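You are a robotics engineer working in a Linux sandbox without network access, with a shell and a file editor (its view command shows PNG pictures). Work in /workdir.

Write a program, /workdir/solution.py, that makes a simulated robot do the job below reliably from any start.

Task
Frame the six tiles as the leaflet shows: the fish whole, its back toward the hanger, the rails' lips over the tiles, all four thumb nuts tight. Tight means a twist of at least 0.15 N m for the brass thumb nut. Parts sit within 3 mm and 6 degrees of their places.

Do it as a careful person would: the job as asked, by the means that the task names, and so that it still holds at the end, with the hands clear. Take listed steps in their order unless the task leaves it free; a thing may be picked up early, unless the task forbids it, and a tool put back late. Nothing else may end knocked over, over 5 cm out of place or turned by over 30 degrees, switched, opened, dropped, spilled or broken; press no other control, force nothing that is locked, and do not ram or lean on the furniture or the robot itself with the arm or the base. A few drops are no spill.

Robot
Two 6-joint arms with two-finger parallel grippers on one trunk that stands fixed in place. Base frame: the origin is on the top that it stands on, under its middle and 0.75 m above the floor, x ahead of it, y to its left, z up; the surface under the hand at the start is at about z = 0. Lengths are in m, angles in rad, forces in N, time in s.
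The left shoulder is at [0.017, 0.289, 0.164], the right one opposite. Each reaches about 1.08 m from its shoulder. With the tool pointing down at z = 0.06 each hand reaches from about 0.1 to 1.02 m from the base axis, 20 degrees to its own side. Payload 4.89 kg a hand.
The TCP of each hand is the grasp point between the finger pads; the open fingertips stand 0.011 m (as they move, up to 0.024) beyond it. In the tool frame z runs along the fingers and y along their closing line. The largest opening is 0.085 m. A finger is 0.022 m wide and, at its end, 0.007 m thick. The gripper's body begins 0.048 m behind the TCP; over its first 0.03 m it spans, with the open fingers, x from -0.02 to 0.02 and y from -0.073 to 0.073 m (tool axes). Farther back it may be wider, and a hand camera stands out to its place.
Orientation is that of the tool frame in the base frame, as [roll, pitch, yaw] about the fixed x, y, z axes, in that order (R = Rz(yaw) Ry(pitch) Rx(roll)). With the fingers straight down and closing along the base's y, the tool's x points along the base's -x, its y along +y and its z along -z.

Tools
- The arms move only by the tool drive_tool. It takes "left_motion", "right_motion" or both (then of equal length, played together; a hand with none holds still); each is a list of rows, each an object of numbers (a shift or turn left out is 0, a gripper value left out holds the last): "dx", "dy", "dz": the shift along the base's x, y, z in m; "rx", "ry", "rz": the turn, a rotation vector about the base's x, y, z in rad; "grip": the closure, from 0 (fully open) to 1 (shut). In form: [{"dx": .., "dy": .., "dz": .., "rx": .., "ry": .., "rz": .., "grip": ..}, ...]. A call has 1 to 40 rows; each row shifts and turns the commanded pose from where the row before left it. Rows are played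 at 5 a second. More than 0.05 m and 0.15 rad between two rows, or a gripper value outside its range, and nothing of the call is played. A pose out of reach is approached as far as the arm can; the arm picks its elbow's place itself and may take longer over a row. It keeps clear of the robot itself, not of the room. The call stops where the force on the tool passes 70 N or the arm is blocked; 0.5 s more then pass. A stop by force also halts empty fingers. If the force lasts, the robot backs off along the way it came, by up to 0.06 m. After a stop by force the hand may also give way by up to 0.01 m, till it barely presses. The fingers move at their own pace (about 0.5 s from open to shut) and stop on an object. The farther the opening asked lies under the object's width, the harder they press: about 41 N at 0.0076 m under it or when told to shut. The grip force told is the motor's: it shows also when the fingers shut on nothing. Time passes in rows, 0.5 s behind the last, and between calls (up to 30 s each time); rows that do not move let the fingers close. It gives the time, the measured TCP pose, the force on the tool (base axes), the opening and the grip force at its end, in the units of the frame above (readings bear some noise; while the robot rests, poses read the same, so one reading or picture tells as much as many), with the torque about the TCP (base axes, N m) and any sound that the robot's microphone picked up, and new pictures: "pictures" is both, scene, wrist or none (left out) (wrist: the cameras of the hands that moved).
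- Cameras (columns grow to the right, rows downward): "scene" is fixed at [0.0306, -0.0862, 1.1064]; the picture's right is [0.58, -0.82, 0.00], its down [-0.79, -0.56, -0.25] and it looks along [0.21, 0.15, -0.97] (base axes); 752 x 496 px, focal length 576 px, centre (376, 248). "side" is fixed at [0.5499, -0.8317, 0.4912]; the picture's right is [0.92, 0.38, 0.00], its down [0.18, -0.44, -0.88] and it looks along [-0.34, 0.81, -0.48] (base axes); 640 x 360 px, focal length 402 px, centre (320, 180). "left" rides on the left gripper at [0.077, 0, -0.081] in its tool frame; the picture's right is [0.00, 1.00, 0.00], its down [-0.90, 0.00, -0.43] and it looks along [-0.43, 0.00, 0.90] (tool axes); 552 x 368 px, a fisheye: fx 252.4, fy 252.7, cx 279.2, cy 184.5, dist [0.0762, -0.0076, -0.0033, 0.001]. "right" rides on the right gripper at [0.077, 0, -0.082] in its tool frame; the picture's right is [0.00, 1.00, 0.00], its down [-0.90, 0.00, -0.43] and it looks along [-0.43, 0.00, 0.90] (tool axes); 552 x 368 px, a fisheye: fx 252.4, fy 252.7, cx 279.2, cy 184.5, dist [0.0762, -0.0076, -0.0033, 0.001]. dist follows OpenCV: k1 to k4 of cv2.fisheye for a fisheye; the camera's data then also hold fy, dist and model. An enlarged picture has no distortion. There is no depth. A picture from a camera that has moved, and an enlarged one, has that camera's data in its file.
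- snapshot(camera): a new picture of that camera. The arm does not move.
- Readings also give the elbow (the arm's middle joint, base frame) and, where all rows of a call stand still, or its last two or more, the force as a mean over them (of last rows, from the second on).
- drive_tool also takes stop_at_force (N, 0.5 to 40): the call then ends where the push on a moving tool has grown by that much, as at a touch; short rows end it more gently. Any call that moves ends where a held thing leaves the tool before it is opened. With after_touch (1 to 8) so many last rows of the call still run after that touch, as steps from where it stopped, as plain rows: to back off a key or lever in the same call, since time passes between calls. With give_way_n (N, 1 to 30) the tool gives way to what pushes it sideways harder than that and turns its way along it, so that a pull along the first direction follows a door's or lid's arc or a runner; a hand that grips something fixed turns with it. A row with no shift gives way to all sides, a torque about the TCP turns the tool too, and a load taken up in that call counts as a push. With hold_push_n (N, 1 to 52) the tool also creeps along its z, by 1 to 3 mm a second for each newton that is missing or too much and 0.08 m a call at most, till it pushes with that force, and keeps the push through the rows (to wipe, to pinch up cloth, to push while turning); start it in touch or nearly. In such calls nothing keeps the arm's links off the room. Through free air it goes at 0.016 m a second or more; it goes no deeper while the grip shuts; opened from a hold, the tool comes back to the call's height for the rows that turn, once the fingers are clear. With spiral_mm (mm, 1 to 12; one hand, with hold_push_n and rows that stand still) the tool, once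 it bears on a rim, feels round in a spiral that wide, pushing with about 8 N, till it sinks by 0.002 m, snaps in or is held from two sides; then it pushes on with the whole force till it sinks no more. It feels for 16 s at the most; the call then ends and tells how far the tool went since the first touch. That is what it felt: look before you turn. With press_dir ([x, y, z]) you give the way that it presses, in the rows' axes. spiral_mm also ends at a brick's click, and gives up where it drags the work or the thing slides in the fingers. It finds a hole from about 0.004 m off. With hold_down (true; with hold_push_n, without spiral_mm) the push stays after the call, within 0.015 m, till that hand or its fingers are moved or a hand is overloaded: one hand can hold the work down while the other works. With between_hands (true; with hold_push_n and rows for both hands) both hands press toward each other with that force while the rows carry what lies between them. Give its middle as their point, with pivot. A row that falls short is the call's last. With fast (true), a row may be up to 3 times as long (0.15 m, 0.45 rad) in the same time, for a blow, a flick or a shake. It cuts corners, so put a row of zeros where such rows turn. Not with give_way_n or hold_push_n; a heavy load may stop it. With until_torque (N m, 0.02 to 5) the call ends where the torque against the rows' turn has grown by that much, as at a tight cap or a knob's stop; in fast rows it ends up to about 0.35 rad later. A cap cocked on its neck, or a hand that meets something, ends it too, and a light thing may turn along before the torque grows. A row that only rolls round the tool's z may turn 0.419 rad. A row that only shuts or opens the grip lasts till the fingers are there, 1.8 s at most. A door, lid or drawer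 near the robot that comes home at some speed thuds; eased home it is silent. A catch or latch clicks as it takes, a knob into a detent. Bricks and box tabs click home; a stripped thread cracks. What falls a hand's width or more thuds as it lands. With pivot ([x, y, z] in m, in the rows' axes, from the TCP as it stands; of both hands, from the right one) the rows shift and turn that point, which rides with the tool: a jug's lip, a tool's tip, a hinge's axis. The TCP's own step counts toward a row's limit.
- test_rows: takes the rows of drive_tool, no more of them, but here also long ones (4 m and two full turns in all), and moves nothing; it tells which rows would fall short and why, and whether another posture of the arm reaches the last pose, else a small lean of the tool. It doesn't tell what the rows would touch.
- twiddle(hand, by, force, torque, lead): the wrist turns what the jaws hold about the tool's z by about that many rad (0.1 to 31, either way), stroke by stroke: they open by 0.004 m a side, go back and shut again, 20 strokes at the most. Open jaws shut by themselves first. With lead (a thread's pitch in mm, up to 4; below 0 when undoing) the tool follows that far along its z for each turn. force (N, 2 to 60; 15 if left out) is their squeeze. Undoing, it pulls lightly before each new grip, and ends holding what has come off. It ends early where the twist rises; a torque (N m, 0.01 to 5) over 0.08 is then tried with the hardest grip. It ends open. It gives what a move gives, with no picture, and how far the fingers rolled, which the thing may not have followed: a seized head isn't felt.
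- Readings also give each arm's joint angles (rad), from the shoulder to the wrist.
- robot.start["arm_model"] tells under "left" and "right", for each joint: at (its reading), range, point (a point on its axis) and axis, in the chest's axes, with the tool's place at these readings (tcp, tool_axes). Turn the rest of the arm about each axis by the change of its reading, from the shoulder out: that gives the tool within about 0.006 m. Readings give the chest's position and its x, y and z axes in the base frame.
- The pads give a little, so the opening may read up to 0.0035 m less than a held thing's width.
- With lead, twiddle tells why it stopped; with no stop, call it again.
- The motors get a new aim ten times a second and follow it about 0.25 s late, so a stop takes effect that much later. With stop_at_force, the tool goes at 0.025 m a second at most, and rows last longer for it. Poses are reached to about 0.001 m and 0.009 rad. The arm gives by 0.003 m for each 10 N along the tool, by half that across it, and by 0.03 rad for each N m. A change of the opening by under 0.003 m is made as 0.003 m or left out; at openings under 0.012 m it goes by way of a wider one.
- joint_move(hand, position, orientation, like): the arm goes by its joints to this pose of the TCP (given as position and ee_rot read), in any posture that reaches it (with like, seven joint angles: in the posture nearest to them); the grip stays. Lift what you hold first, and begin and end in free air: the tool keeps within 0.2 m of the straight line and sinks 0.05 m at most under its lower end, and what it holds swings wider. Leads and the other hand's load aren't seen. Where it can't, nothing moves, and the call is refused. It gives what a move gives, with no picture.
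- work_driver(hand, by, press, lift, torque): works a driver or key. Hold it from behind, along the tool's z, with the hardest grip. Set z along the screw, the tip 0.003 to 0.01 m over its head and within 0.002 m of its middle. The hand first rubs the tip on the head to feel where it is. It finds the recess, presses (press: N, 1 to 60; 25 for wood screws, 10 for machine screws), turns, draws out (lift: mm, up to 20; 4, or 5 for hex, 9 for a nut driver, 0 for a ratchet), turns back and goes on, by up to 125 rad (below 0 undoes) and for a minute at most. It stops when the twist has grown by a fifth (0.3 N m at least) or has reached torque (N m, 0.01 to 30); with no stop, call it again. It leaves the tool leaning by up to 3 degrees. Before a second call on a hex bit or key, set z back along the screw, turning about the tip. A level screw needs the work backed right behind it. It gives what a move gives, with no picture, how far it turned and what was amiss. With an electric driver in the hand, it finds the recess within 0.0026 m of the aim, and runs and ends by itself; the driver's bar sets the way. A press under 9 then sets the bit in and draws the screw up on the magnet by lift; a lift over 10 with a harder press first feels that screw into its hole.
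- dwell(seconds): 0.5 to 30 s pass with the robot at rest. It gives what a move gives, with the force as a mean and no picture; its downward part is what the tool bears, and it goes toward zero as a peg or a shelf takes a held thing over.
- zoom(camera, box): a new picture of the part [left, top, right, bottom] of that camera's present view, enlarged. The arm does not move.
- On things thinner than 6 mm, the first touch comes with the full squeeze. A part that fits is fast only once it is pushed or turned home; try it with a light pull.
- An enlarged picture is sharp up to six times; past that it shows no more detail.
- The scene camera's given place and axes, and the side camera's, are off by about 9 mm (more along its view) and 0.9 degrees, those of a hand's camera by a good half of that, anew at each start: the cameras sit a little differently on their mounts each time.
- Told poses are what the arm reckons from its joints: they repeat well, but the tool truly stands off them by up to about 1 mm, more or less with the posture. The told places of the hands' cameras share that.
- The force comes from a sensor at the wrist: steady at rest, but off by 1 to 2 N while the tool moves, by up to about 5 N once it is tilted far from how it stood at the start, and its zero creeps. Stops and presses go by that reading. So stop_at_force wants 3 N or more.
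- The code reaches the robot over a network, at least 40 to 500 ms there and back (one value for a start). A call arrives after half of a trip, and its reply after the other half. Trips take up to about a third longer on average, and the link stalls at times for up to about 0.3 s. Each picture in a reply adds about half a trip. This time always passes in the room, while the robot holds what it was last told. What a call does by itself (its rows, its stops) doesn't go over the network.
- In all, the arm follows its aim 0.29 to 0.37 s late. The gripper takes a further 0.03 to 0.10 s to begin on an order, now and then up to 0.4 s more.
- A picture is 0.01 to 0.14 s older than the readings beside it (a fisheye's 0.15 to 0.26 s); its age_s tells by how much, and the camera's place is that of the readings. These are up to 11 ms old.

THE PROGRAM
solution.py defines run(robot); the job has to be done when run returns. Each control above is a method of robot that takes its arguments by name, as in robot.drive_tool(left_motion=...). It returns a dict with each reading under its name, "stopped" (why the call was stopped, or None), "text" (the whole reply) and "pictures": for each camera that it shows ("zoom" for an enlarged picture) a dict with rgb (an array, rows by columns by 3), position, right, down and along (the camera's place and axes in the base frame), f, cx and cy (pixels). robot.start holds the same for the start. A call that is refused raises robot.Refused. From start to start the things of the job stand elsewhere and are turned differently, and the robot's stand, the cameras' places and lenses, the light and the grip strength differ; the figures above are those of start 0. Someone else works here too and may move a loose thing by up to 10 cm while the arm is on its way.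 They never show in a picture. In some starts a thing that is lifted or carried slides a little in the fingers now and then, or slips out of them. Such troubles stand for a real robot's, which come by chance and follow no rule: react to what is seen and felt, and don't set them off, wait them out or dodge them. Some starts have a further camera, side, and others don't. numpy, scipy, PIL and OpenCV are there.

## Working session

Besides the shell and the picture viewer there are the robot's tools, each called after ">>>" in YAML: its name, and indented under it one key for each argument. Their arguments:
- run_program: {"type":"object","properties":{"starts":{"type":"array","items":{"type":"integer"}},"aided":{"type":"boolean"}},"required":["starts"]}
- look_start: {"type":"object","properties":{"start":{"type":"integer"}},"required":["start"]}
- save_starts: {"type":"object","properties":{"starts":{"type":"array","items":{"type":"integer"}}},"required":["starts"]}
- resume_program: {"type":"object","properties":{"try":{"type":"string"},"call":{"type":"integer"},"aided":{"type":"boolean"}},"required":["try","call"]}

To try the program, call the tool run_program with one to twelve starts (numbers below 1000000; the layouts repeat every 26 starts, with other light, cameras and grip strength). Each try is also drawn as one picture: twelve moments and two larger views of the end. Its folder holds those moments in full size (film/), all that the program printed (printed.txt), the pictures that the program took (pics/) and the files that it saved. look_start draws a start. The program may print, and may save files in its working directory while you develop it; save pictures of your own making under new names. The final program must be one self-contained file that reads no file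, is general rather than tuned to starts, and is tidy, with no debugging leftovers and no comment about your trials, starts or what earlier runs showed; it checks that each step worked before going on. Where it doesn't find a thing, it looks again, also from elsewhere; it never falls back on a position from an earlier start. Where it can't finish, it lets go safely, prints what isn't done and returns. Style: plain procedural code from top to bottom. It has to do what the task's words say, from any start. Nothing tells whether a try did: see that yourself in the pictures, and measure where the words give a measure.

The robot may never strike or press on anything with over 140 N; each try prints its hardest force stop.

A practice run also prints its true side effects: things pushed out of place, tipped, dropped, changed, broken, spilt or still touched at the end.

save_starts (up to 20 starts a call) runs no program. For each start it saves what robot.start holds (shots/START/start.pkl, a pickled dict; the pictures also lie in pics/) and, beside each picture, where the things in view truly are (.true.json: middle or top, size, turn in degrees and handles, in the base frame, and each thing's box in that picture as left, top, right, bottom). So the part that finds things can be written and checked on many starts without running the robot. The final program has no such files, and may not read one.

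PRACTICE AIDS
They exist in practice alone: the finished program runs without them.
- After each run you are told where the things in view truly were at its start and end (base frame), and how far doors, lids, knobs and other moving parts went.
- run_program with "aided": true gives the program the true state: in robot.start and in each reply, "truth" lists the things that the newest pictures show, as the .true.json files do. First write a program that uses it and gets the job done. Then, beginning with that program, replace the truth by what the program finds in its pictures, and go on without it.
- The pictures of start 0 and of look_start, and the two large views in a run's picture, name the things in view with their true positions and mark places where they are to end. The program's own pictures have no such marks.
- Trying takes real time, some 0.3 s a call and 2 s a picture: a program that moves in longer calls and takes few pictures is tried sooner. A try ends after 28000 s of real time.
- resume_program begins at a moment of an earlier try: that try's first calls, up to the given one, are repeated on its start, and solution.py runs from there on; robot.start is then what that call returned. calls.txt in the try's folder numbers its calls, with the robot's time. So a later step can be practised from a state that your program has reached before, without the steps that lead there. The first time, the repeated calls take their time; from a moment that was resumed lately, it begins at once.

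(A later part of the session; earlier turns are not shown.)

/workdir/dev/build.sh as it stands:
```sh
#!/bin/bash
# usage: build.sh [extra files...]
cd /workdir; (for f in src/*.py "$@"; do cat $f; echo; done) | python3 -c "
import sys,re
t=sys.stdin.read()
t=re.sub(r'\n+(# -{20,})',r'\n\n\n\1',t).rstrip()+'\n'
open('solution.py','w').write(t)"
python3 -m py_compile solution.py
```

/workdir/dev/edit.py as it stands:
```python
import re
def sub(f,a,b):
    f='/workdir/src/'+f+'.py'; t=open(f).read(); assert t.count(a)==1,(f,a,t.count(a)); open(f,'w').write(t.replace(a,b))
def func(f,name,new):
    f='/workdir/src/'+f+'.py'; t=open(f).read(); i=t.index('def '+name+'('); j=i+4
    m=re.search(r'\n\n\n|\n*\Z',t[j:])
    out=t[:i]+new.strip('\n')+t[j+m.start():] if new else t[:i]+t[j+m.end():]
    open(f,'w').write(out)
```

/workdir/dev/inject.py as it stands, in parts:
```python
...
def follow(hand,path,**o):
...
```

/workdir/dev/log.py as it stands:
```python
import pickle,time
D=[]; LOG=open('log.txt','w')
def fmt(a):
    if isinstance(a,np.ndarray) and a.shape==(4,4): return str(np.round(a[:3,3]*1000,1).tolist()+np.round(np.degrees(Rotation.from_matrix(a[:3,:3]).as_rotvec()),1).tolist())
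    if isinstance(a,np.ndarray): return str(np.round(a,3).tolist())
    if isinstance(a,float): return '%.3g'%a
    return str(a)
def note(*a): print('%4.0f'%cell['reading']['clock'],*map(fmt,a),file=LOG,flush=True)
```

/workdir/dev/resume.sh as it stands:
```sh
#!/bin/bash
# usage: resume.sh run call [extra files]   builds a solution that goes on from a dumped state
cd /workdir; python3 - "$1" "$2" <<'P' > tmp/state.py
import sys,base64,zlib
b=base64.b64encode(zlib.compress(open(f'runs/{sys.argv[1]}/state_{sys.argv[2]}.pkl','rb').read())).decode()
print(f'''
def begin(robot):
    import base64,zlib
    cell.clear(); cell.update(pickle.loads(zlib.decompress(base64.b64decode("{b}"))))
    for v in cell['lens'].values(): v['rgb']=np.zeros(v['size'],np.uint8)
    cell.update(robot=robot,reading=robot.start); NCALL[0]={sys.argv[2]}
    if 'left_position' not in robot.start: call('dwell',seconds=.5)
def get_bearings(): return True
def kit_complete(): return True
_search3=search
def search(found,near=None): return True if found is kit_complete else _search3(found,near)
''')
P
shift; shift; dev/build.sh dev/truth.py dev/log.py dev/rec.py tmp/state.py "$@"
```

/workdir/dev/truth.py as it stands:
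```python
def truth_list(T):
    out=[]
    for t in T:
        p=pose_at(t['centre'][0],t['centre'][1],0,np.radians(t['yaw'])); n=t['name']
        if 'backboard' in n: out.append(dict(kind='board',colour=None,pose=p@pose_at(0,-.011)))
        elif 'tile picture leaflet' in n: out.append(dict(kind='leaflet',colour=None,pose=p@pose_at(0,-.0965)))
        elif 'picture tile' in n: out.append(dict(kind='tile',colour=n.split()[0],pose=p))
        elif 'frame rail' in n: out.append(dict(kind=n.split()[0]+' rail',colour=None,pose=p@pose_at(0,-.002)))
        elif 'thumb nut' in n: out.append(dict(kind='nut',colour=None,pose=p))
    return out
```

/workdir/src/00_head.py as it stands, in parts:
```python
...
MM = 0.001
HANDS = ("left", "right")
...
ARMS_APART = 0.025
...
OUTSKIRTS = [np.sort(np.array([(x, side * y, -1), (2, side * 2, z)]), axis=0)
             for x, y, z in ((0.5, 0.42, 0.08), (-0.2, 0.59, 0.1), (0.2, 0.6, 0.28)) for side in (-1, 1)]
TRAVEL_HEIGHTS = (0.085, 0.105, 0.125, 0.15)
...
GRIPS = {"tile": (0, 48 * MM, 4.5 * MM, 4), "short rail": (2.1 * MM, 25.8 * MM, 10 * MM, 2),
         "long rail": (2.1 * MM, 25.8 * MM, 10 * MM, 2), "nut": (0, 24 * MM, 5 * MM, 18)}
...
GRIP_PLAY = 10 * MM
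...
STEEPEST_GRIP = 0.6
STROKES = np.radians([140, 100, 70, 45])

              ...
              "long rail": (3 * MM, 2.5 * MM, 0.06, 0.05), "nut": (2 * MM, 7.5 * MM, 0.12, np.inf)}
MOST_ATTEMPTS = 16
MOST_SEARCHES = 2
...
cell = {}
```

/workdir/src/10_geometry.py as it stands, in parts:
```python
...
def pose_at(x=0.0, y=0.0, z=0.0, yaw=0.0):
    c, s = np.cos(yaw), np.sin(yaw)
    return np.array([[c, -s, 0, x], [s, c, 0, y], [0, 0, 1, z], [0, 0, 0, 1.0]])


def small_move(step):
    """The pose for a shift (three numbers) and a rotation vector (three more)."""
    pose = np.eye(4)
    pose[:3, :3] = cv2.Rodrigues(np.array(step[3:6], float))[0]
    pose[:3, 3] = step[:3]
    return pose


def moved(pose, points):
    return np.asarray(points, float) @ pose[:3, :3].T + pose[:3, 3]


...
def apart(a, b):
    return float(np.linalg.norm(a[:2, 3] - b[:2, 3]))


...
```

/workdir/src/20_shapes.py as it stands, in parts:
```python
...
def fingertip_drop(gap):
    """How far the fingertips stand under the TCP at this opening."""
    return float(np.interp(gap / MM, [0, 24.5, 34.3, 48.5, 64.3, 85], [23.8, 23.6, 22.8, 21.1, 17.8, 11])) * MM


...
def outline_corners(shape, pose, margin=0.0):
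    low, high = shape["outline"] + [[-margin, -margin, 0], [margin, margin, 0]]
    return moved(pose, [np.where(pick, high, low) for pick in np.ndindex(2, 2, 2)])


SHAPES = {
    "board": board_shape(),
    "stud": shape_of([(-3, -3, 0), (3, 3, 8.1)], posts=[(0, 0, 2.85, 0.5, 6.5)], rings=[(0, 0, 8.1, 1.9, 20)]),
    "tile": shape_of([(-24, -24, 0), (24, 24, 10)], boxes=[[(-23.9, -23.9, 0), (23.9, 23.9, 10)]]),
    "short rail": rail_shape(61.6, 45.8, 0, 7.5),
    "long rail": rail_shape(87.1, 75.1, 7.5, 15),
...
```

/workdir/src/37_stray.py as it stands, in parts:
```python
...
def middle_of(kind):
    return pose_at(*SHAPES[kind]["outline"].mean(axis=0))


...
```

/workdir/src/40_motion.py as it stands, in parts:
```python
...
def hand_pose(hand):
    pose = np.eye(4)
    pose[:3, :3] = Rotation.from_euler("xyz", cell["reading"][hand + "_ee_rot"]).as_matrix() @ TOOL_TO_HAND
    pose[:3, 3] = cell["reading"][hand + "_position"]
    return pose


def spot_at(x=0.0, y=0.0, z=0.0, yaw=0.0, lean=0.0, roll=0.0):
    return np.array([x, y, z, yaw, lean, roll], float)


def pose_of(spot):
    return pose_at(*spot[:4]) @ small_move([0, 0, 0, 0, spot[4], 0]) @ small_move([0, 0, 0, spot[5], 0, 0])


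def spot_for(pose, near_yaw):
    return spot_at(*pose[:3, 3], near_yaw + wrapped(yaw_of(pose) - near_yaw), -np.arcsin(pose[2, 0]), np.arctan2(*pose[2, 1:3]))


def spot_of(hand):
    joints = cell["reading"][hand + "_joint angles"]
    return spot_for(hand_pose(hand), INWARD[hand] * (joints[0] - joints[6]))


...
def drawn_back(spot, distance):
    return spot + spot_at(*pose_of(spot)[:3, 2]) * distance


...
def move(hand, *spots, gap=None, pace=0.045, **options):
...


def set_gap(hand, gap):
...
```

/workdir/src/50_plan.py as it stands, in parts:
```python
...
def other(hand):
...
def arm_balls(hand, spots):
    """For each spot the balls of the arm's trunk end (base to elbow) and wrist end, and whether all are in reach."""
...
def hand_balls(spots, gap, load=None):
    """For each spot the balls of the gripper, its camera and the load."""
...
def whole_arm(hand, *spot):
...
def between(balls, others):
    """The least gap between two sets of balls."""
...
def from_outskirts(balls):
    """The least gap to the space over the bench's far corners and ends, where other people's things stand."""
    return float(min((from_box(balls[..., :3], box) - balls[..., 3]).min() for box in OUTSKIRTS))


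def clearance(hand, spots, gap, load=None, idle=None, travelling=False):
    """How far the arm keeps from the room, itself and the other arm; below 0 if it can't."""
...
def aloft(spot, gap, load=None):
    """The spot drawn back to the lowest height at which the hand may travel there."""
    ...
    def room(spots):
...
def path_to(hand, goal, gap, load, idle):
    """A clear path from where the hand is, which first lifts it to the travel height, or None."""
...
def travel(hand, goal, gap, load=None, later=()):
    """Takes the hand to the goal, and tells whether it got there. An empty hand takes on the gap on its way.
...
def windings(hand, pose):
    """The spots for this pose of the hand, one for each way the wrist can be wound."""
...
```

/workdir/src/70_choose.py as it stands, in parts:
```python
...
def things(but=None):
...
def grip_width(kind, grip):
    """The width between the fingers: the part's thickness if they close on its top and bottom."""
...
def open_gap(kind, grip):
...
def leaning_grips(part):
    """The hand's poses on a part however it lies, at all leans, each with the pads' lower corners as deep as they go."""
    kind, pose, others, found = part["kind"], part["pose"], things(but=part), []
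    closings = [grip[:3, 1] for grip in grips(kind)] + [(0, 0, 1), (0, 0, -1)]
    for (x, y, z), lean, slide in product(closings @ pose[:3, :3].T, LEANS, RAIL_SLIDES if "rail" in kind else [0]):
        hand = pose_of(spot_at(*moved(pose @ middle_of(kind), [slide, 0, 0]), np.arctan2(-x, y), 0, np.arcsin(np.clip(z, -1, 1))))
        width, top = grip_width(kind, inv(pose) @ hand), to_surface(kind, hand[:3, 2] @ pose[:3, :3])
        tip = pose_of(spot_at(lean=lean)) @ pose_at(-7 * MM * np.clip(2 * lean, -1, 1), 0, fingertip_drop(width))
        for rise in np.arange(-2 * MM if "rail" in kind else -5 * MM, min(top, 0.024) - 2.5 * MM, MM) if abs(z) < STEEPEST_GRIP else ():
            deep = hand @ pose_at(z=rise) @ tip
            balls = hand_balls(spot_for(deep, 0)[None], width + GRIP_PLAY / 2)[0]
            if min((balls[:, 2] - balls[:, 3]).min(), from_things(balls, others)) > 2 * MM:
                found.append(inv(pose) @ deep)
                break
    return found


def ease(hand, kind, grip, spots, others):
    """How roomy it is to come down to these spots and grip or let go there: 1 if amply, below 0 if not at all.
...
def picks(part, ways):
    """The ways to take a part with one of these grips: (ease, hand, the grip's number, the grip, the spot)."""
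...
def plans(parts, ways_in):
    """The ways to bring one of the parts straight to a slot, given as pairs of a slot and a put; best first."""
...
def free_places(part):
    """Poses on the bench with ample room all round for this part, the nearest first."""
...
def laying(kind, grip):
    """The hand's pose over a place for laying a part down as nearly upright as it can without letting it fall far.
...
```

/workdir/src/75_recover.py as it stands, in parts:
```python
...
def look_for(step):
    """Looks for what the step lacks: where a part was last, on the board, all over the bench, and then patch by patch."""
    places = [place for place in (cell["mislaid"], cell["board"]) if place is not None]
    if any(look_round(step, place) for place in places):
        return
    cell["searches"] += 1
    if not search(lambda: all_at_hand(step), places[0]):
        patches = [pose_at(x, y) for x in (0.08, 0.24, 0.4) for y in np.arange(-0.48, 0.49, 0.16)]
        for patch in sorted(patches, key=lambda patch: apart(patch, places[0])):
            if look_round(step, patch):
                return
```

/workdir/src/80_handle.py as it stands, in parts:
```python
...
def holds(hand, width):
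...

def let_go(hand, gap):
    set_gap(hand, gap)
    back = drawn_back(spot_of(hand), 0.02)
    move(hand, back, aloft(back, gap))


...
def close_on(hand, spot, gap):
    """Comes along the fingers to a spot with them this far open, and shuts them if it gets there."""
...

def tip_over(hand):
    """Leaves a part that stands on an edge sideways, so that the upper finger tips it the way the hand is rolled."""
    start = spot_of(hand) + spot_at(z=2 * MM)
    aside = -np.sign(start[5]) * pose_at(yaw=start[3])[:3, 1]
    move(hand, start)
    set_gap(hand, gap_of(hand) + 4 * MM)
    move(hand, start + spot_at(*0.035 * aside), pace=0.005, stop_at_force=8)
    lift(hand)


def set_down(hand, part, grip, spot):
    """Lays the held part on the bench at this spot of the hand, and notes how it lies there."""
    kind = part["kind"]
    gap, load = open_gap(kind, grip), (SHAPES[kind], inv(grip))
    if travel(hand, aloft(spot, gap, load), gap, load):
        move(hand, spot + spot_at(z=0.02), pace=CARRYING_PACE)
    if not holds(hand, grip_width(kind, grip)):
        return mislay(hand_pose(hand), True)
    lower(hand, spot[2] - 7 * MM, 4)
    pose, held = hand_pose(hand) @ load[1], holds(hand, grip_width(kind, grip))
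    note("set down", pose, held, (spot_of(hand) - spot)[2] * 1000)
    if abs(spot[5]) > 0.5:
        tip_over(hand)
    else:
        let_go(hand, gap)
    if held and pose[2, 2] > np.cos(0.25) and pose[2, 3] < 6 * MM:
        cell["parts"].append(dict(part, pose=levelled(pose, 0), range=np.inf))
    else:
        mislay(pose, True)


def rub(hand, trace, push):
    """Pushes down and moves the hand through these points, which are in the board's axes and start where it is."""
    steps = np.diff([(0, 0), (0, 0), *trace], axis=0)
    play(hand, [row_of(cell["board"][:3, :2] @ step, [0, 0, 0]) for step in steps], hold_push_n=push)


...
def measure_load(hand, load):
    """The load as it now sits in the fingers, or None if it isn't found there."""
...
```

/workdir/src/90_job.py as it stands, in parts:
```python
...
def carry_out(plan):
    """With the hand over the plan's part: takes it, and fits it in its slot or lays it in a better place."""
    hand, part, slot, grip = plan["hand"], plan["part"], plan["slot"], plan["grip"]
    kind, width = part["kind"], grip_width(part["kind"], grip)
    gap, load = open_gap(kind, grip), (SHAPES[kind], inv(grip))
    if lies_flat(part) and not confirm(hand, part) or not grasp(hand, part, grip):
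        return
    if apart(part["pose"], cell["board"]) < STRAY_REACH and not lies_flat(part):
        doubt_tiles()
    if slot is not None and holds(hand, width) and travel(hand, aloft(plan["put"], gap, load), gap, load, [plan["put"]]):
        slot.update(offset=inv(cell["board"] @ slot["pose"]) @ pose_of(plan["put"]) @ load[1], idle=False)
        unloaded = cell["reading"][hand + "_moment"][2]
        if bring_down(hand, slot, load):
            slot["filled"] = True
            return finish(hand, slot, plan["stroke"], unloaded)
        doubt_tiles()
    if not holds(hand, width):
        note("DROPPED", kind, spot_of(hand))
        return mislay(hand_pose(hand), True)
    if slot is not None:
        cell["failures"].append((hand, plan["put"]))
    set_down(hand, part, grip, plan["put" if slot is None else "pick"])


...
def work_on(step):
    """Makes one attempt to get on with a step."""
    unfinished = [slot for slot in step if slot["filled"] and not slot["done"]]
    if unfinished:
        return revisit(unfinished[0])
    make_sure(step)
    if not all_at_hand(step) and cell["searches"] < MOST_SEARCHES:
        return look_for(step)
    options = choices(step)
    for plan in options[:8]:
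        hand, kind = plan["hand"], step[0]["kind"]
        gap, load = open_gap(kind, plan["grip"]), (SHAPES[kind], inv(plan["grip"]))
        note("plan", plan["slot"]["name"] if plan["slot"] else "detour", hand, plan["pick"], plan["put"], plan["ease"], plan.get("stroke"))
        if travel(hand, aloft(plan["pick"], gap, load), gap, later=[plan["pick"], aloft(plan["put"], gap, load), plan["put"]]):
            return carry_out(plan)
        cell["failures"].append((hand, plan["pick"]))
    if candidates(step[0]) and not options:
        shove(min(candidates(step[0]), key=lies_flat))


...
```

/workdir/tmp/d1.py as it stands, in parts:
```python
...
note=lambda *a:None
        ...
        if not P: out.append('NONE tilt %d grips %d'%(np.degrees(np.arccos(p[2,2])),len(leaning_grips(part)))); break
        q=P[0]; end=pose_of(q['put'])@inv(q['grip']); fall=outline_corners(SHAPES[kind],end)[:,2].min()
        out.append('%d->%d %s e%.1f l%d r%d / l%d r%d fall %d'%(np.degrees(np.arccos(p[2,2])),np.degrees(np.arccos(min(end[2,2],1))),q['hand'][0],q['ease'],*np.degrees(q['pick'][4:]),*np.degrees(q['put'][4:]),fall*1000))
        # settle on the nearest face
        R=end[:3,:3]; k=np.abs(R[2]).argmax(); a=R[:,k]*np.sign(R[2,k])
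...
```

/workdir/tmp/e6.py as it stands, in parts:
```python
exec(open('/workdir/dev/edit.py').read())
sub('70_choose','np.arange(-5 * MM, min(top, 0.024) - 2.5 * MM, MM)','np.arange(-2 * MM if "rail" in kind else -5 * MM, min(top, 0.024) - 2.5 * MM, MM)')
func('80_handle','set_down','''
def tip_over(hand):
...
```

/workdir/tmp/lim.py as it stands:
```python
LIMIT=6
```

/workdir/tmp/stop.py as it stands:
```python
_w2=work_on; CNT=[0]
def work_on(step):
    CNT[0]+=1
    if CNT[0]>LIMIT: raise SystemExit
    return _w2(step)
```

```bash
cd /workdir; cat > tmp/e1.py <<'EOF'
exec(open('/workdir/dev/edit.py').read())
sub('00_head','''             for x, y, z in ((0.5, 0.42, 0.08), (-0.2, 0.59, 0.1), (0.2, 0.6, 0.28)) for side in (-1, 1)]''',
'''             for x, y, z in ((0.5, 0.42, 0.08), (-0.2, 0.59, 0.1), (0.2, 0.6, 0.28), (-2, 0, 0.046)) for side in (-1, 1)]''')
sub('00_head','''STROKES = ''','''MEETING_PLACES = [pose_at(x, y) for x in (0.3, 0.24, 0.36) for y in (0, 0.08, -0.08, 0.16, -0.16, 0.24, -0.24)]
WIDEST_MEETING = np.radians(130)
MEETING_RUN_UP = 0.1
STROKES = '''.replace('pose_at(x, y)','(x, y)'))
sub('50_plan','''"""The least gap to the space over the bench's far corners and ends, where other people's things stand."""''',
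'''"""The least gap to the space just over the bench, and over its far corners and ends, where other things stand."""''')
sub('70_choose','''        hand = pose_of(spot_at(*moved(pose @ middle_of(kind), [slide, 0, 0]), np.arctan2(-x, y), 0, np.arcsin(np.clip(z, -1, 1))))
''','''        middle = moved(pose @ middle_of(kind), [slide, -GRIPS[kind][0] * (pose[2, 2] < -0.7), 0])
        hand = pose_of(spot_at(*middle, np.arctan2(-x, y), 0, np.arcsin(np.clip(z, -1, 1))))
''')
func('70_choose','detours','''
def weakness(kind, grip):
    """A cost for a grip's being off the part's middle and shallow."""
    tip = moved(inv(middle_of(kind)) @ grip, [0, 0, -fingertip_drop(grip_width(kind, grip))])
    return 5 * abs(tip[0]) + 30 * max(0, tip @ grip[:3, 2])


def laying_spot(hand, part, grip, places, yaw):
    """The roomiest spot for a hand, now wound to this yaw, to lay the part at one of the places; or None."""
    over = laying(part["kind"], grip)[0]
    spots = [spot for pose in places for spot in windings(hand, pose @ over)]
    eases = np.array([ease(hand, part["kind"], grip, [spot], things(but=part)) for spot in spots])
    return spots[np.argmax(eases - [0.01 * abs(spot[3] - yaw) for spot in spots])] if (eases > 0.3).any() else None


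def padded(balls):
    return balls.reshape(-1, 4) * [1, 1, 1, 1.25]


def gripper_at(kind, grip):
    """The balls of the open gripper at a grip, in the part's frame."""
    balls = hand_balls(np.zeros((1, 6)), open_gap(kind, grip))[0]
    return np.c_[moved(grip, balls[:, :3]), balls[:, 3]]


def meeting(kind, grip_of):
    """The spots at which both hands, standing in a V, can have their grips on a part; not over the board if there is room."""
    left, right = (grip_of[hand][:3, 2] for hand in HANDS)
    turn = Rotation.align_vectors([(0, 0, 1), (0, 1, 0)], [left + right, left - right])[0]
    pose = small_move([0, 0, 0, *turn.as_rotvec()]) @ inv(middle_of(kind))
    height = TRAVEL_HEIGHTS[0] - outline_corners(SHAPES[kind], pose)[:, 2].min()
    for x, y in sorted(MEETING_PLACES, key=lambda place: -min(apart(pose_at(*place), cell["board"]), 0.18)):
        for pair in product(*(windings(hand, pose_at(x, y, height) @ pose @ grip_of[hand]) for hand in HANDS)):
            spots = dict(zip(HANDS, pair))
            rooms = [clearance(hand, spots[hand], open_gap(kind, grip_of[hand]), (SHAPES[kind], inv(grip_of[hand])),
                               drawn_back(spots[other(hand)], MEETING_RUN_UP)) for hand in HANDS]
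            links = [np.concatenate(arm_balls(hand, spots[hand][None])[:2], axis=1)[0] for hand in HANDS]
            if min(rooms) > 0.008 and min(between(links[n], whole_arm(HANDS[1 - n], *pair[1 - n])) for n in (0, 1)) > ARMS_APART:
                return spots
    return None


def handovers(ways_out, places):
    """The ways to turn a part over by passing it to the other hand, which takes it from its top; best first."""
    part, kind = ways_out[0]["part"], ways_out[0]["part"]["kind"]
    seconds = [(grip, weakness(kind, grip), padded(gripper_at(kind, grip))) for grip in leaning_grips(dict(part, pose=pose_at(x=9)))]
    pairs = []
    for plan in ways_out:
        giver = padded(gripper_at(kind, plan["grip"]))
        for second, cost, taker in seconds:
            opening = np.arccos(np.clip(second[:3, 2] @ plan["grip"][:3, 2], -1, 1))
            if 1 < opening < WIDEST_MEETING and between(giver, taker) > 3 * MM:
                pairs.append(dict(plan, second=second, cost=plan["cost"] + 3 * cost + opening))
    for plan in sorted(pairs, key=lambda plan: plan["cost"])[:40]:
        taker = other(plan["hand"])
        spots = meeting(kind, {plan["hand"]: plan["grip"], taker: plan["second"]})
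        put = spots and laying_spot(taker, part, plan["second"], places, spots[taker][3])
        if put is not None:
            yield dict(plan, meeting=spots, put=put)


def detours(parts, ways_in):
    """The ways to move a part that lies awkwardly to a free place, from which it can be taken upright; best first."""
    enough, found = 0.95 * max(put[0] for _, put in ways_in), []
    for part in parts:
        kind = part["kind"]
        ways_out = [{"part": part, "slot": None, "meeting": None, "hand": hand, "grip": grip, "pick": pick, "ease": pick_ease,
                     "cost": 3 * weakness(kind, grip) + 0.5 * np.abs(pick[4:]).sum() - 1.5 * pick_ease}
                    for pick_ease, hand, _, grip, pick in picks(part, leaning_grips(part))]
        places = list(islice((pose for pose in islice(free_places(part), 200 if ways_out else 0)
                              if any(plan["ease"] >= enough for plan in plans([dict(part, pose=pose)], ways_in))), 16))
        alone = [dict(plan, cost=plan["cost"] + 3 * laying(kind, plan["grip"])[1]) for plan in ways_out if places]
        for plan in sorted(alone, key=lambda plan: plan["cost"])[:12]:
            found.append(dict(plan, put=laying_spot(plan["hand"], part, plan["grip"], places, plan["pick"][3])))
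        if places and len(cell["hands"]) == 2 and part["pose"][2, 2] < -0.5:
            found += islice(handovers(ways_out, places), 3)
    return sorted((plan for plan in found if plan["put"] is not None), key=lambda plan: plan["cost"])
''')
func('80_handle','tip_over','')
sub('80_handle','''    if abs(spot[5]) > 0.5:
        tip_over(hand)
    else:
        let_go(hand, gap)
''','''    let_go(hand, gap)
''')
sub('80_handle','''def rub(hand''','''def hand_over(plan):
    """Passes the part that the plan's hand holds to the other hand, in the air. Tells whether that one has it."""
    giver, taker, spots, kind = plan["hand"], other(plan["hand"]), plan["meeting"], plan["part"]["kind"]
    gaps = {giver: open_gap(kind, plan["grip"]), taker: open_gap(kind, plan["second"])}
    load, run_up = (SHAPES[kind], inv(plan["grip"])), drawn_back(spots[taker], MEETING_RUN_UP)
    if not (travel(giver, spots[giver], gaps[giver], load) and holds(giver, gaps[giver] - GRIP_PLAY)
            and follow(taker, path_to(taker, run_up, gaps[taker], None, spots[giver]), gap=gaps[taker])):
        return False
    load = measure_load(giver, load) or load
    close_on(taker, spot_for(hand_pose(giver) @ load[1] @ plan["second"], run_up[3]), gaps[taker])
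    taken = holds(taker, gaps[taker] - GRIP_PLAY)
    note("handed over", taken, cell["reading"][giver + "_ft_force"], cell["reading"][giver + "_moment"])
    free = giver if taken else taker
    set_gap(free, gaps[free])
    move(free, drawn_back(spot_of(free), MEETING_RUN_UP), pace=0.02)
    return taken


def rub(hand''')
sub('90_job','''    if slot is not None and holds(hand, width) and travel(''','''    if slot is None and plan["meeting"] and holds(hand, width) and hand_over(plan):
        return set_down(other(hand), part, plan["second"], plan["put"])
    if slot is not None and holds(hand, width) and travel(''')
sub('90_job','''    if slot is not None:
        cell["failures"].append((hand, plan["put"]))
    set_down(hand, part, grip, plan["put" if slot is None else "pick"])''','''    if slot is None and not plan["meeting"]:
        return set_down(hand, part, grip, plan["put"])
    cell["failures"].append((hand, plan["pick" if slot is None else "put"]))
    set_down(hand, part, grip, plan["pick"])''')
sub('90_job','''        if travel(hand, aloft(plan["pick"], gap, load), gap, later=[plan["pick"], aloft(plan["put"], gap, load), plan["put"]]):''',
'''        later = [] if plan.get("meeting") else [aloft(plan["put"], gap, load), plan["put"]]
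        if travel(hand, aloft(plan["pick"], gap, load), gap, later=[plan["pick"], *later]):''')
sub('90_job','''plan["slot"]["name"] if plan["slot"] else "detour"''','''plan["slot"]["name"] if plan["slot"] else "handover" if plan["meeting"] else "detour"''')
EOF
python3 tmp/e1.py; cat dev/head.py; python3 - <<'EOF'
t=open('/workdir/tmp/d1.py').read()
t=t.replace("q=P[0]; end=pose_of(q['put'])@inv(q['grip']);","q=P[0]; end=pose_of(q['put'])@inv(q.get('second',q['grip']));")
t=t.replace("        # settle","        if q['meeting']: out.append({h:np.round(s*[1000,1000,1000,57.3,57.3,57.3]).tolist() for h,s in q['meeting'].items()}); out.append(np.round([q['grip'][0,3]*1000,q['second'][0,3]*1000]).tolist())\n        # settle")
open('/workdir/tmp/d1.py','w').write(t)
EOF
dev/build.sh; OMP_NUM_THREADS=1 python3 tmp/d1.py
```

```text
import glob,pickle,sys
for f in sorted(glob.glob('/workdir/src/*.py')): exec(compile(open(f).read(),f,'exec'))
sys.path.insert(0,'/workdir/dev')
from tile import tile as montage
def ortho(view,pose,z,x0,x1,y0,y1,res):
    xs=np.arange(x0,x1,res)+res/2; ys=np.arange(y1,y0,-res)-res/2
    X,Y=np.meshgrid(xs,ys); P=np.stack([X,Y,0*X+z],-1)
    return sample(view['rgb'],project(view,moved(pose,P)))
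def overlay(view,shape,pose,k=1,img=None,col=(255,0,0)):
    im=cv2.resize(view['rgb'],None,fx=k,fy=k,interpolation=cv2.INTER_CUBIC) if img is None else img
    p,d,r=edge_samples(view,shape,pose)
    for u in project(view,moved(pose,p)): cv2.circle(im,tuple(int(a) for a in np.round(((u+.5)*k-.5)*16)),10,col,-1,cv2.LINE_AA,4)
    return im
def save(name,ims,cols=3,k=1): cv2.imwrite('/workdir/tmp/'+name+'.png',montage(ims,cols,k)[...,::-1])
import json,time
exec(open('/workdir/dev/truth.py').read())
def layout(n):
    T=[]
    for f in glob.glob(f'/workdir/shots/{n}/pics/*.true.json'):
        for t in truth_list(json.load(open(f))['things']):
            if not any(t['kind']==u['kind'] and apart(t['pose'],u['pose'])<.003 for u in T): T.append(t)
    if not any(t['kind']=='leaflet' for t in T): T.append(dict(kind='leaflet',colour=None,pose=pose_at(.49,.03,0,-np.pi/2),guess=1))
    return T
def fake_start(n):
    class R: start=pickle.load(open(f'/workdir/shots/{n}/start.pkl','rb'))
    begin(R); return R
0 024_start5 nut [16.0, -35.0, 30.0] 4s ['2->2 l e0.6 l0 r0 / l5 r0 fall 0']
1 024_start5 nut [86.0, 44.0, 41.0] 3s ['91->1 l e1.0 l50 r0 / l-39 r0 fall 3']
2 025_start11 tile [-103.0, 65.0, 22.0] 1s ['63->1 l e1.0 l49 r0 / l-14 r0 fall 0']
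3 025_start11 nut [87.0, -131.0, 6.0] 3s ['3->0 r e0.7 l-29 r0 / l-29 r0 fall 0']
4 025_start11 short rail [-114.0, -50.0, 25.0] 1s ['72->40 l e1.0 l-14 r18 / l-5 r50 fall 0']
5 025_start11 tile [-1.0, 54.0, 20.0] 1s ['3->0 l e0.7 l0 r-3 / l0 r0 fall 0']
6 025_start11 nut [-50.0, 58.0, 18.0] 3s ['3->0 l e0.6 l0 r3 / l0 r0 fall 0']
7 025_start11 long rail [122.0, -57.0, 19.0] 1s ['95->40 l e1.0 l0 r-5 / l-5 r50 fall 0']
8 025_start11 short rail [-76.0, 51.0, 50.0] 1s ['13->1 l e1.0 l0 r-1 / l14 r0 fall 0']
9 025_start11 tile [73.0, -48.0, 33.0] 1s ['41->1 l e1.0 l29 r-1 / l-10 r0 fall 0']
10 025_start11 long rail [77.0, 46.0, 31.0] 1s ['21->1 l e1.0 l-14 r17 / l0 r0 fall 0']
11 025_start9 tile [4.0, -48.0, 20.0] 1s ['3->0 l e0.7 l0 r-3 / l0 r0 fall 0']
12 025_start9 nut [-121.0, -86.0, 3.0] 3s ['0->0 l e1.0 l0 r0 / l0 r0 fall 0']
13 025_start9 short rail [-102.0, -80.0, 18.0] 1s ['29->0 r e1.0 l0 r29 / l-5 r0 fall 0']
14 025_start9 tile [-99.0, -21.0, 25.0] 1s ['16->1 l e1.0 l14 r0 / l0 r0 fall 0']
15 025_start9 nut [-23.0, -1.0, 25.0] 3s ['2->0 l e1.0 l0 r-2 / l0 r0 fall 0']
16 025_start9 long rail [69.0, -69.0, 25.0] 1s ['70->39 l e1.0 l0 r19 / l0 r50 fall 2']
17 025_start9 tile [-56.0, 55.0, 19.0] 1s ['2->0 l e0.7 l0 r-2 / l0 r0 fall 0']
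18 025_start9 long rail [68.0, -69.0, 26.0] 1s ['67->39 l e1.0 l0 r22 / l0 r50 fall 1']
19 026_start12 nut [-119.0, 94.0, 7.0] 4s ['179->0 l e1.0 l49 r0 / l50 r0 fall 0', {'left': [304.0, 179.0, 112.0, -144.0, -34.0, 37.0], 'right': [297.0, 141.0, 112.0, 36.0, -34.0, 37.0]}, [2.0, -10.0]]
20 026_start12 short rail [42.0, 67.0, 22.0] 1s ['0->0 l e1.0 l0 r0 / l0 r0 fall 0']
21 026_start12 nut [-136.0, -35.0, 7.0] 4s ['179->0 l e1.0 l49 r0 / l50 r0 fall 0', {'left': [296.0, 179.0, 109.0, -37.0, -34.0, -37.0], 'right': [303.0, 141.0, 109.0, 144.0, -34.0, -37.0]}, [7.0, -7.0]]
22 026_start12 long rail [57.0, -89.0, 21.0] 1s ['96->35 l e1.0 l0 r6 / l0 r-55 fall 2']
23 026_start12 nut [-136.0, -34.0, 7.0] 4s ['179->0 l e1.0 l49 r0 / l50 r0 fall 0', {'left': [296.0, 179.0, 112.0, -36.0, -34.0, -37.0], 'right': [303.0, 141.0, 112.0, 144.0, -34.0, -37.0]}, [2.0, -10.0]]
24 026_start12 short rail [-83.0, -82.0, 11.0] 1s ['69->40 l e1.0 l0 r-20 / l0 r-50 fall 1']
25 026_start12 long rail [-25.0, -79.0, 37.0] 1s ['15->0 l e1.0 l0 r0 / l14 r0 fall 0']
26 026_start14 nut [-37.0, 44.0, 21.0] 4s ['0->0 l e0.6 l0 r0 / l0 r0 fall 0']
27 026_start14 short rail [124.0, 54.0, 8.0] 1s ['179->0 l e1.0 l-14 r0 / l50 r0 fall 0', {'left': [302.0, 192.0, 127.0, 90.0, 57.0, 0.0], 'right': [300.0, 138.0, 164.0, 90.0, -57.0, 0.0]}, [-37.0, 13.0]]
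28 026_start14 long rail [66.0, -50.0, 26.0] 1s ['69->39 l e0.8 l0 r20 / l0 r50 fall 1']
29 026_start14 long rail [95.0, 77.0, 22.0] 1s ['3->1 l e1.0 l0 r0 / l-5 r0 fall 0']
```

```bash
cd /workdir; echo "LIMIT=4" > tmp/lim.py; dev/resume.sh 027_start21 398 tmp/stop.py tmp/lim.py
```

```text
(no output)
```

>>> resume_program:
  try: "027_start21"
  call: 398
  aided: true

```text
start 21: the program ran to its end; ended at 853 s after 88 calls; force stops 0; side effects: none; picture: runs/032_start21/film.png
truly, at the start (base frame, m): picture backboard middle [0.343, 0.028, 0.019], turned -173.0 degrees; blue picture tile middle [0.093, 0.152, 0.005], turned -95.0 degrees; pink picture tile middle [0.206, 0.258, 0.005], turned 160.0 degrees; yellow picture tile middle [0.295, 0.314, 0.005], turned -152.0 degrees; green picture tile middle [0.545, 0.23, 0.005], turned 169.0 degrees; purple picture tile middle [0.294, 0.395, 0.005], turned 128.0 degrees; orange picture tile middle [0.358, 0.218, 0.005], turned -13.0 degrees; short frame rail middle [0.231, -0.173, 0.008], turned -159.0 degrees; long frame rail middle [0.484, 0.027, 0.008], turned -89.0 degrees; short frame rail middle [0.059, -0.198, 0.008], turned 10.0 degrees; long frame rail middle [0.399, -0.183, 0.008], turned 76.0 degrees; brass thumb nut middle [0.286, -0.316, 0.007], turned -108.0 degrees; brass thumb nut middle [0.352, -0.344, 0.007], turned -131.0 degrees; brass thumb nut middle [0.281, -0.439, 0.007], turned 6.0 degrees; brass thumb nut middle [0.425, -0.348, 0.007], turned -107.0 degrees; tile picture leaflet middle [0.619, -0.03, 0.133], turned -90.0 degrees
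truly, at the end (base frame, m): picture backboard middle [0.343, 0.028, 0.019], turned -173.0 degrees; blue picture tile middle [0.395, 0.02, 0.019], turned -173.0 degrees; pink picture tile middle [0.345, 0.014, 0.019], turned -173.0 degrees; yellow picture tile middle [0.295, 0.008, 0.019], turned -174.0 degrees; green picture tile middle [0.389, 0.07, 0.019], turned -173.0 degrees; purple picture tile middle [0.339, 0.064, 0.019], turned -173.0 degrees; orange picture tile middle [0.289, 0.058, 0.019], turned -173.0 degrees; short frame rail middle [0.257, 0.029, 0.022], turned -83.0 degrees; long frame rail middle [0.335, 0.099, 0.022], turned -173.0 degrees; short frame rail middle [0.427, 0.05, 0.022], turned 97.0 degrees; long frame rail middle [0.399, -0.183, 0.008], turned 76.0 degrees; brass thumb nut middle [0.286, -0.316, 0.007], turned -108.0 degrees; brass thumb nut middle [0.352, -0.344, 0.007], turned -131.0 degrees; brass thumb nut middle [0.281, -0.439, 0.007], turned 6.0 degrees; brass thumb nut middle [0.425, -0.348, 0.007], turned -107.0 degrees; tile picture leaflet middle [0.619, -0.03, 0.133], turned -90.0 degrees
gave up
```

```bash
cd /workdir; cut -c1-220 runs/032_start21/log.txt | head -60; sed -n 396,440p runs/032_start21/calls.txt | cut -c1-150
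```

```text
 690 STATE 398 short rail at the tail real 1
 690 plan handover left [0.229, -0.191, 0.026, 0.33, 0.873, 0.004] [0.228, -0.137, 0.026, 1.897, 0.873, 0.0] 1 None
 702 close on left [-0.039, 0.109, 0.525, 2.078, 1.339, -2.239] 0.0261 41.7
 726 load [0.9, -0.3, 0.6, -0.2, 0.2, 0.1] 0.93
 733 close on right [0.442, -1.207, 0.718, -2.864, -0.701, 5.281] 0.0261 42
 733 handed over True [-1.2, 0.9, -2.3] [-0.28, -0.04, -0.05]
 751 set down [229.4, -149.8, 3.6, -0.1, -0.1, -71.1] True 3.54
 754 STATE 421 short rail at the tail real 30
 754 plan short rail at the tail right [0.231, -0.149, 0.033, 1.901, -0.0, 0.0] [0.257, 0.029, 0.047, 1.691, -0.0, 0.0] 1 0
 757 confirm short rail None 0.704 [1.6, 0.3, 0.4, -0.0, -0.0, -0.1]
 764 close on right [0.59, 0.06, 0.506, 3.957, -2.0, 1.593] 0.0261 41.8
 769 load [1.2, -0.2, 0.5, -0.1, 0.7, -0.1] 0.915
 769 board [-1.1, 0.4, 0.6, 0.0, -0.1, -0.1] 0.728 0.961 [0.06, 0.016, 0.017]
 773 rail at [0.127, 0.519, 10.069, 1.058, -2.0, 1.593] [-0.8, -0.7, -2.1] [0.08, -0.11, 0.0]
 776 rail at [-0.873, 0.219, 1.069, 1.058, -2.0, 1.593] [-1.4, -0.4, 0.3] [0.04, -0.23, 0.0]
 780 board [0.1, 0.2, 0.6, 0.1, -0.1, -0.1] 0.718 0.927 [-0.45, 0.032, -0.389]
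 780 slot short rail at the tail [-0.2, -0.6, -0.1, 0.2, -0.4, 0.0] 0.835
 780 STATE 441 short rail at the tail real 44
 780 plan short rail at the head left [0.058, -0.198, 0.033, 0.171, -0.0, 0.0] [0.427, 0.049, 0.047, 1.689, -0.0, 0.0] 1 0
 797 confirm short rail None 0.72 [0.3, -0.1, 0.5, -0.0, 0.0, 0.1]
 803 close on left [-0.16, 0.018, 0.306, 4.107, -2.0, 1.593] 0.0261 41.1
 812 load [0.6, -0.1, 0.2, 0.0, 0.4, 0.1] 0.895
 812 board doubtful 0.693 0.705
 812 board [0.6, -0.3, 0.3, 0.0, 0.0, 0.1] 0.693 0.9 [-0.552, 0.079, -0.126]
 818 rail at [0.456, -0.085, 10.414, 2.97, -2.0, 3.593] [0.0, 0.2, 0.4] [-0.04, -0.03, 0.04]
 821 rail at [1.456, -0.385, 0.414, 2.97, -2.0, 5.593] [0.3, 0.1, 1.0] [-0.04, 0.07, -0.03]
 825 board [0.2, 0.2, 0.3, 0.1, -0.2, 0.1] 0.731 0.848 [0.186, 0.049, -0.451]
 825 slot short rail at the head [0.1, -0.3, 1.3, 0.7, 0.6, -0.0] 0.786
 825 STATE 464 long rail at the back real 66
 825 plan long rail at the belly left [0.483, 0.027, 0.033, 1.602, -0.0, 0.0] [0.334, 0.098, 0.047, 0.122, -0.0, 0.0] 1 0
 828 confirm long rail None 0.744 [0.3, 0.6, 0.6, 0.0, -0.0, -0.5]
 833 close on left [-0.041, -0.173, -0.794, -1.471, 5.0, -3.593] 0.0261 41.5
 839 load [-0.2, -0.1, 0.8, -0.0, -0.0, 0.2] 0.873
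 839 board doubtful 0.672 0.743
 839 board [-0.2, -0.4, -0.1, 0.0, -0.2, -0.3] 0.672 0.847 [0.071, 0.009, 0.029]
 845 rail at [-0.756, 0.141, 9.226, -2.364, 2.0, -5.593] [0.1, 0.1, 0.0] [-0.02, -0.01, -0.01]
 848 rail at [-0.156, 0.841, 0.926, 2.636, 1.0, -4.593] [-0.3, -0.1, 1.0] [-0.11, -0.04, 0.12]
 852 board doubtful 0.662 0.751
 852 board [1.0, -1.2, 1.1, -0.2, -0.1, 0.1] 0.662 0.519 [0.096, 0.551, -0.547]
 852 slot long rail at the belly [-1.0, 0.0, 0.1, 0.1, -0.7, -0.0] 0.933
396 688.9 s drive_tool
397 690.1 s dwell
398 690.5 s zoom
399 697.8 s drive_tool
400 699.1 s drive_tool
401 701.2 s drive_tool
402 702.5 s drive_tool
403 704.5 s drive_tool
404 705.8 s drive_tool
405 712.4 s drive_tool
406 722.3 s drive_tool
407 725.0 s drive_tool
408 726.3 s dwell
409 726.6 s zoom
410 728.1 s drive_tool
411 729.2 s drive_tool
412 731.3 s drive_tool
413 732.7 s drive_tool
414 734.1 s drive_tool
415 736.2 s drive_tool
416 743.0 s drive_tool
417 747.4 s drive_tool
418 748.9 s drive_tool
419 750.9 s drive_tool
420 752.2 s drive_tool
421 753.7 s drive_tool
422 756.0 s drive_tool
423 757.3 s dwell
424 757.6 s zoom
425 758.9 s drive_tool
426 760.0 s drive_tool
427 762.1 s drive_tool
428 763.5 s drive_tool
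429 764.8 s drive_tool
430 767.9 s drive_tool
431 769.2 s dwell
432 769.4 s zoom
433 769.9 s zoom
434 771.2 s drive_tool
435 773.3 s drive_tool
436 774.5 s drive_tool
437 776.2 s drive_tool
438 777.5 s drive_tool
439 778.6 s drive_tool
440 779.9 s dwell
```

View /workdir/runs/032_start21/film.png

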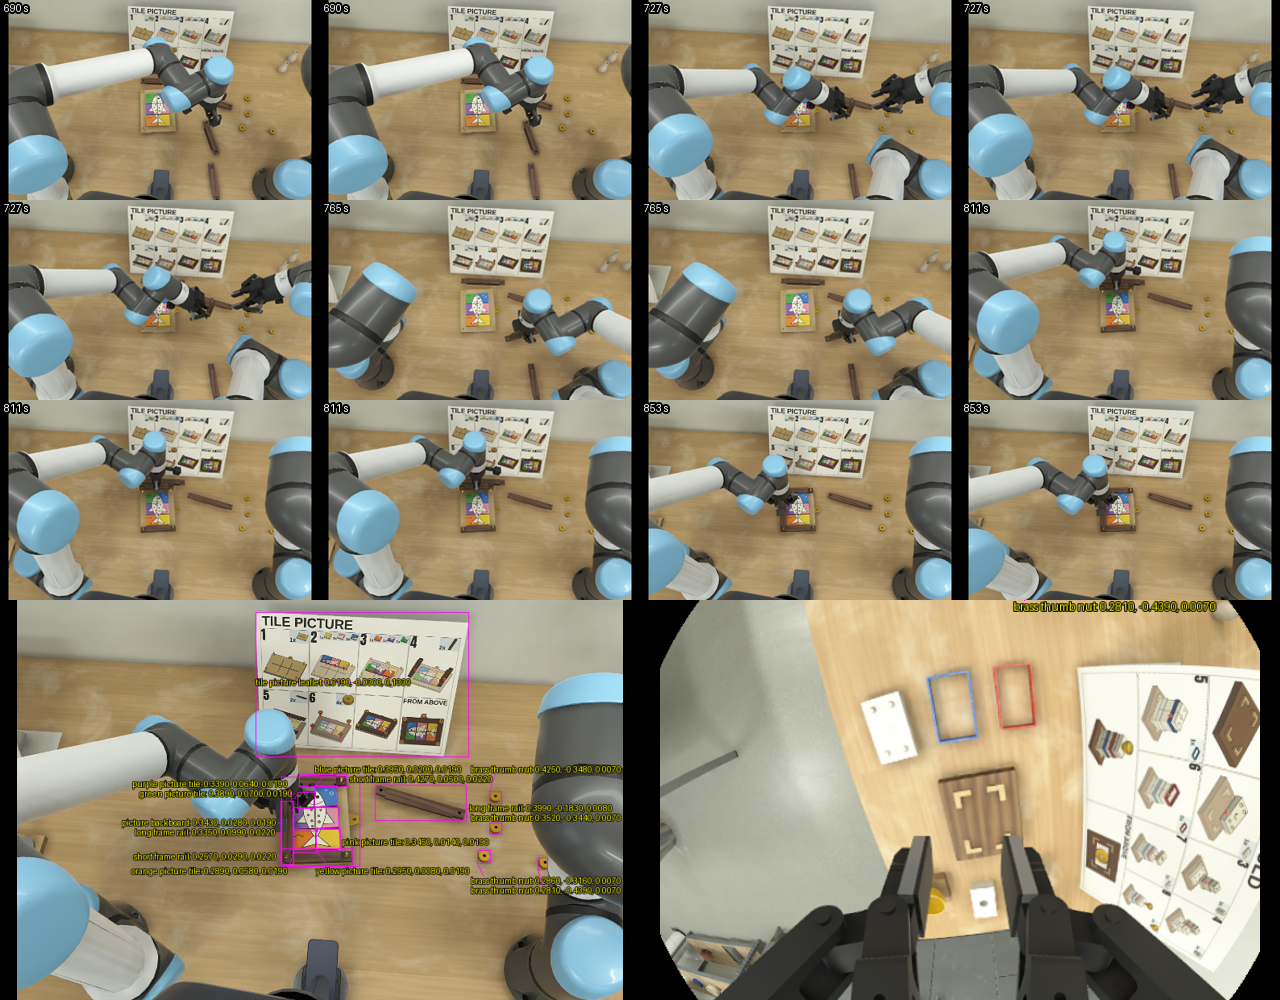

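```bash
cd /workdir; sed -i 's/^MOST_ATTEMPTS = 16/MOST_ATTEMPTS = 30/' src/00_head.py; dev/build.sh dev/truth.py dev/log.py dev/rec.py
```

```text
(no output)
```

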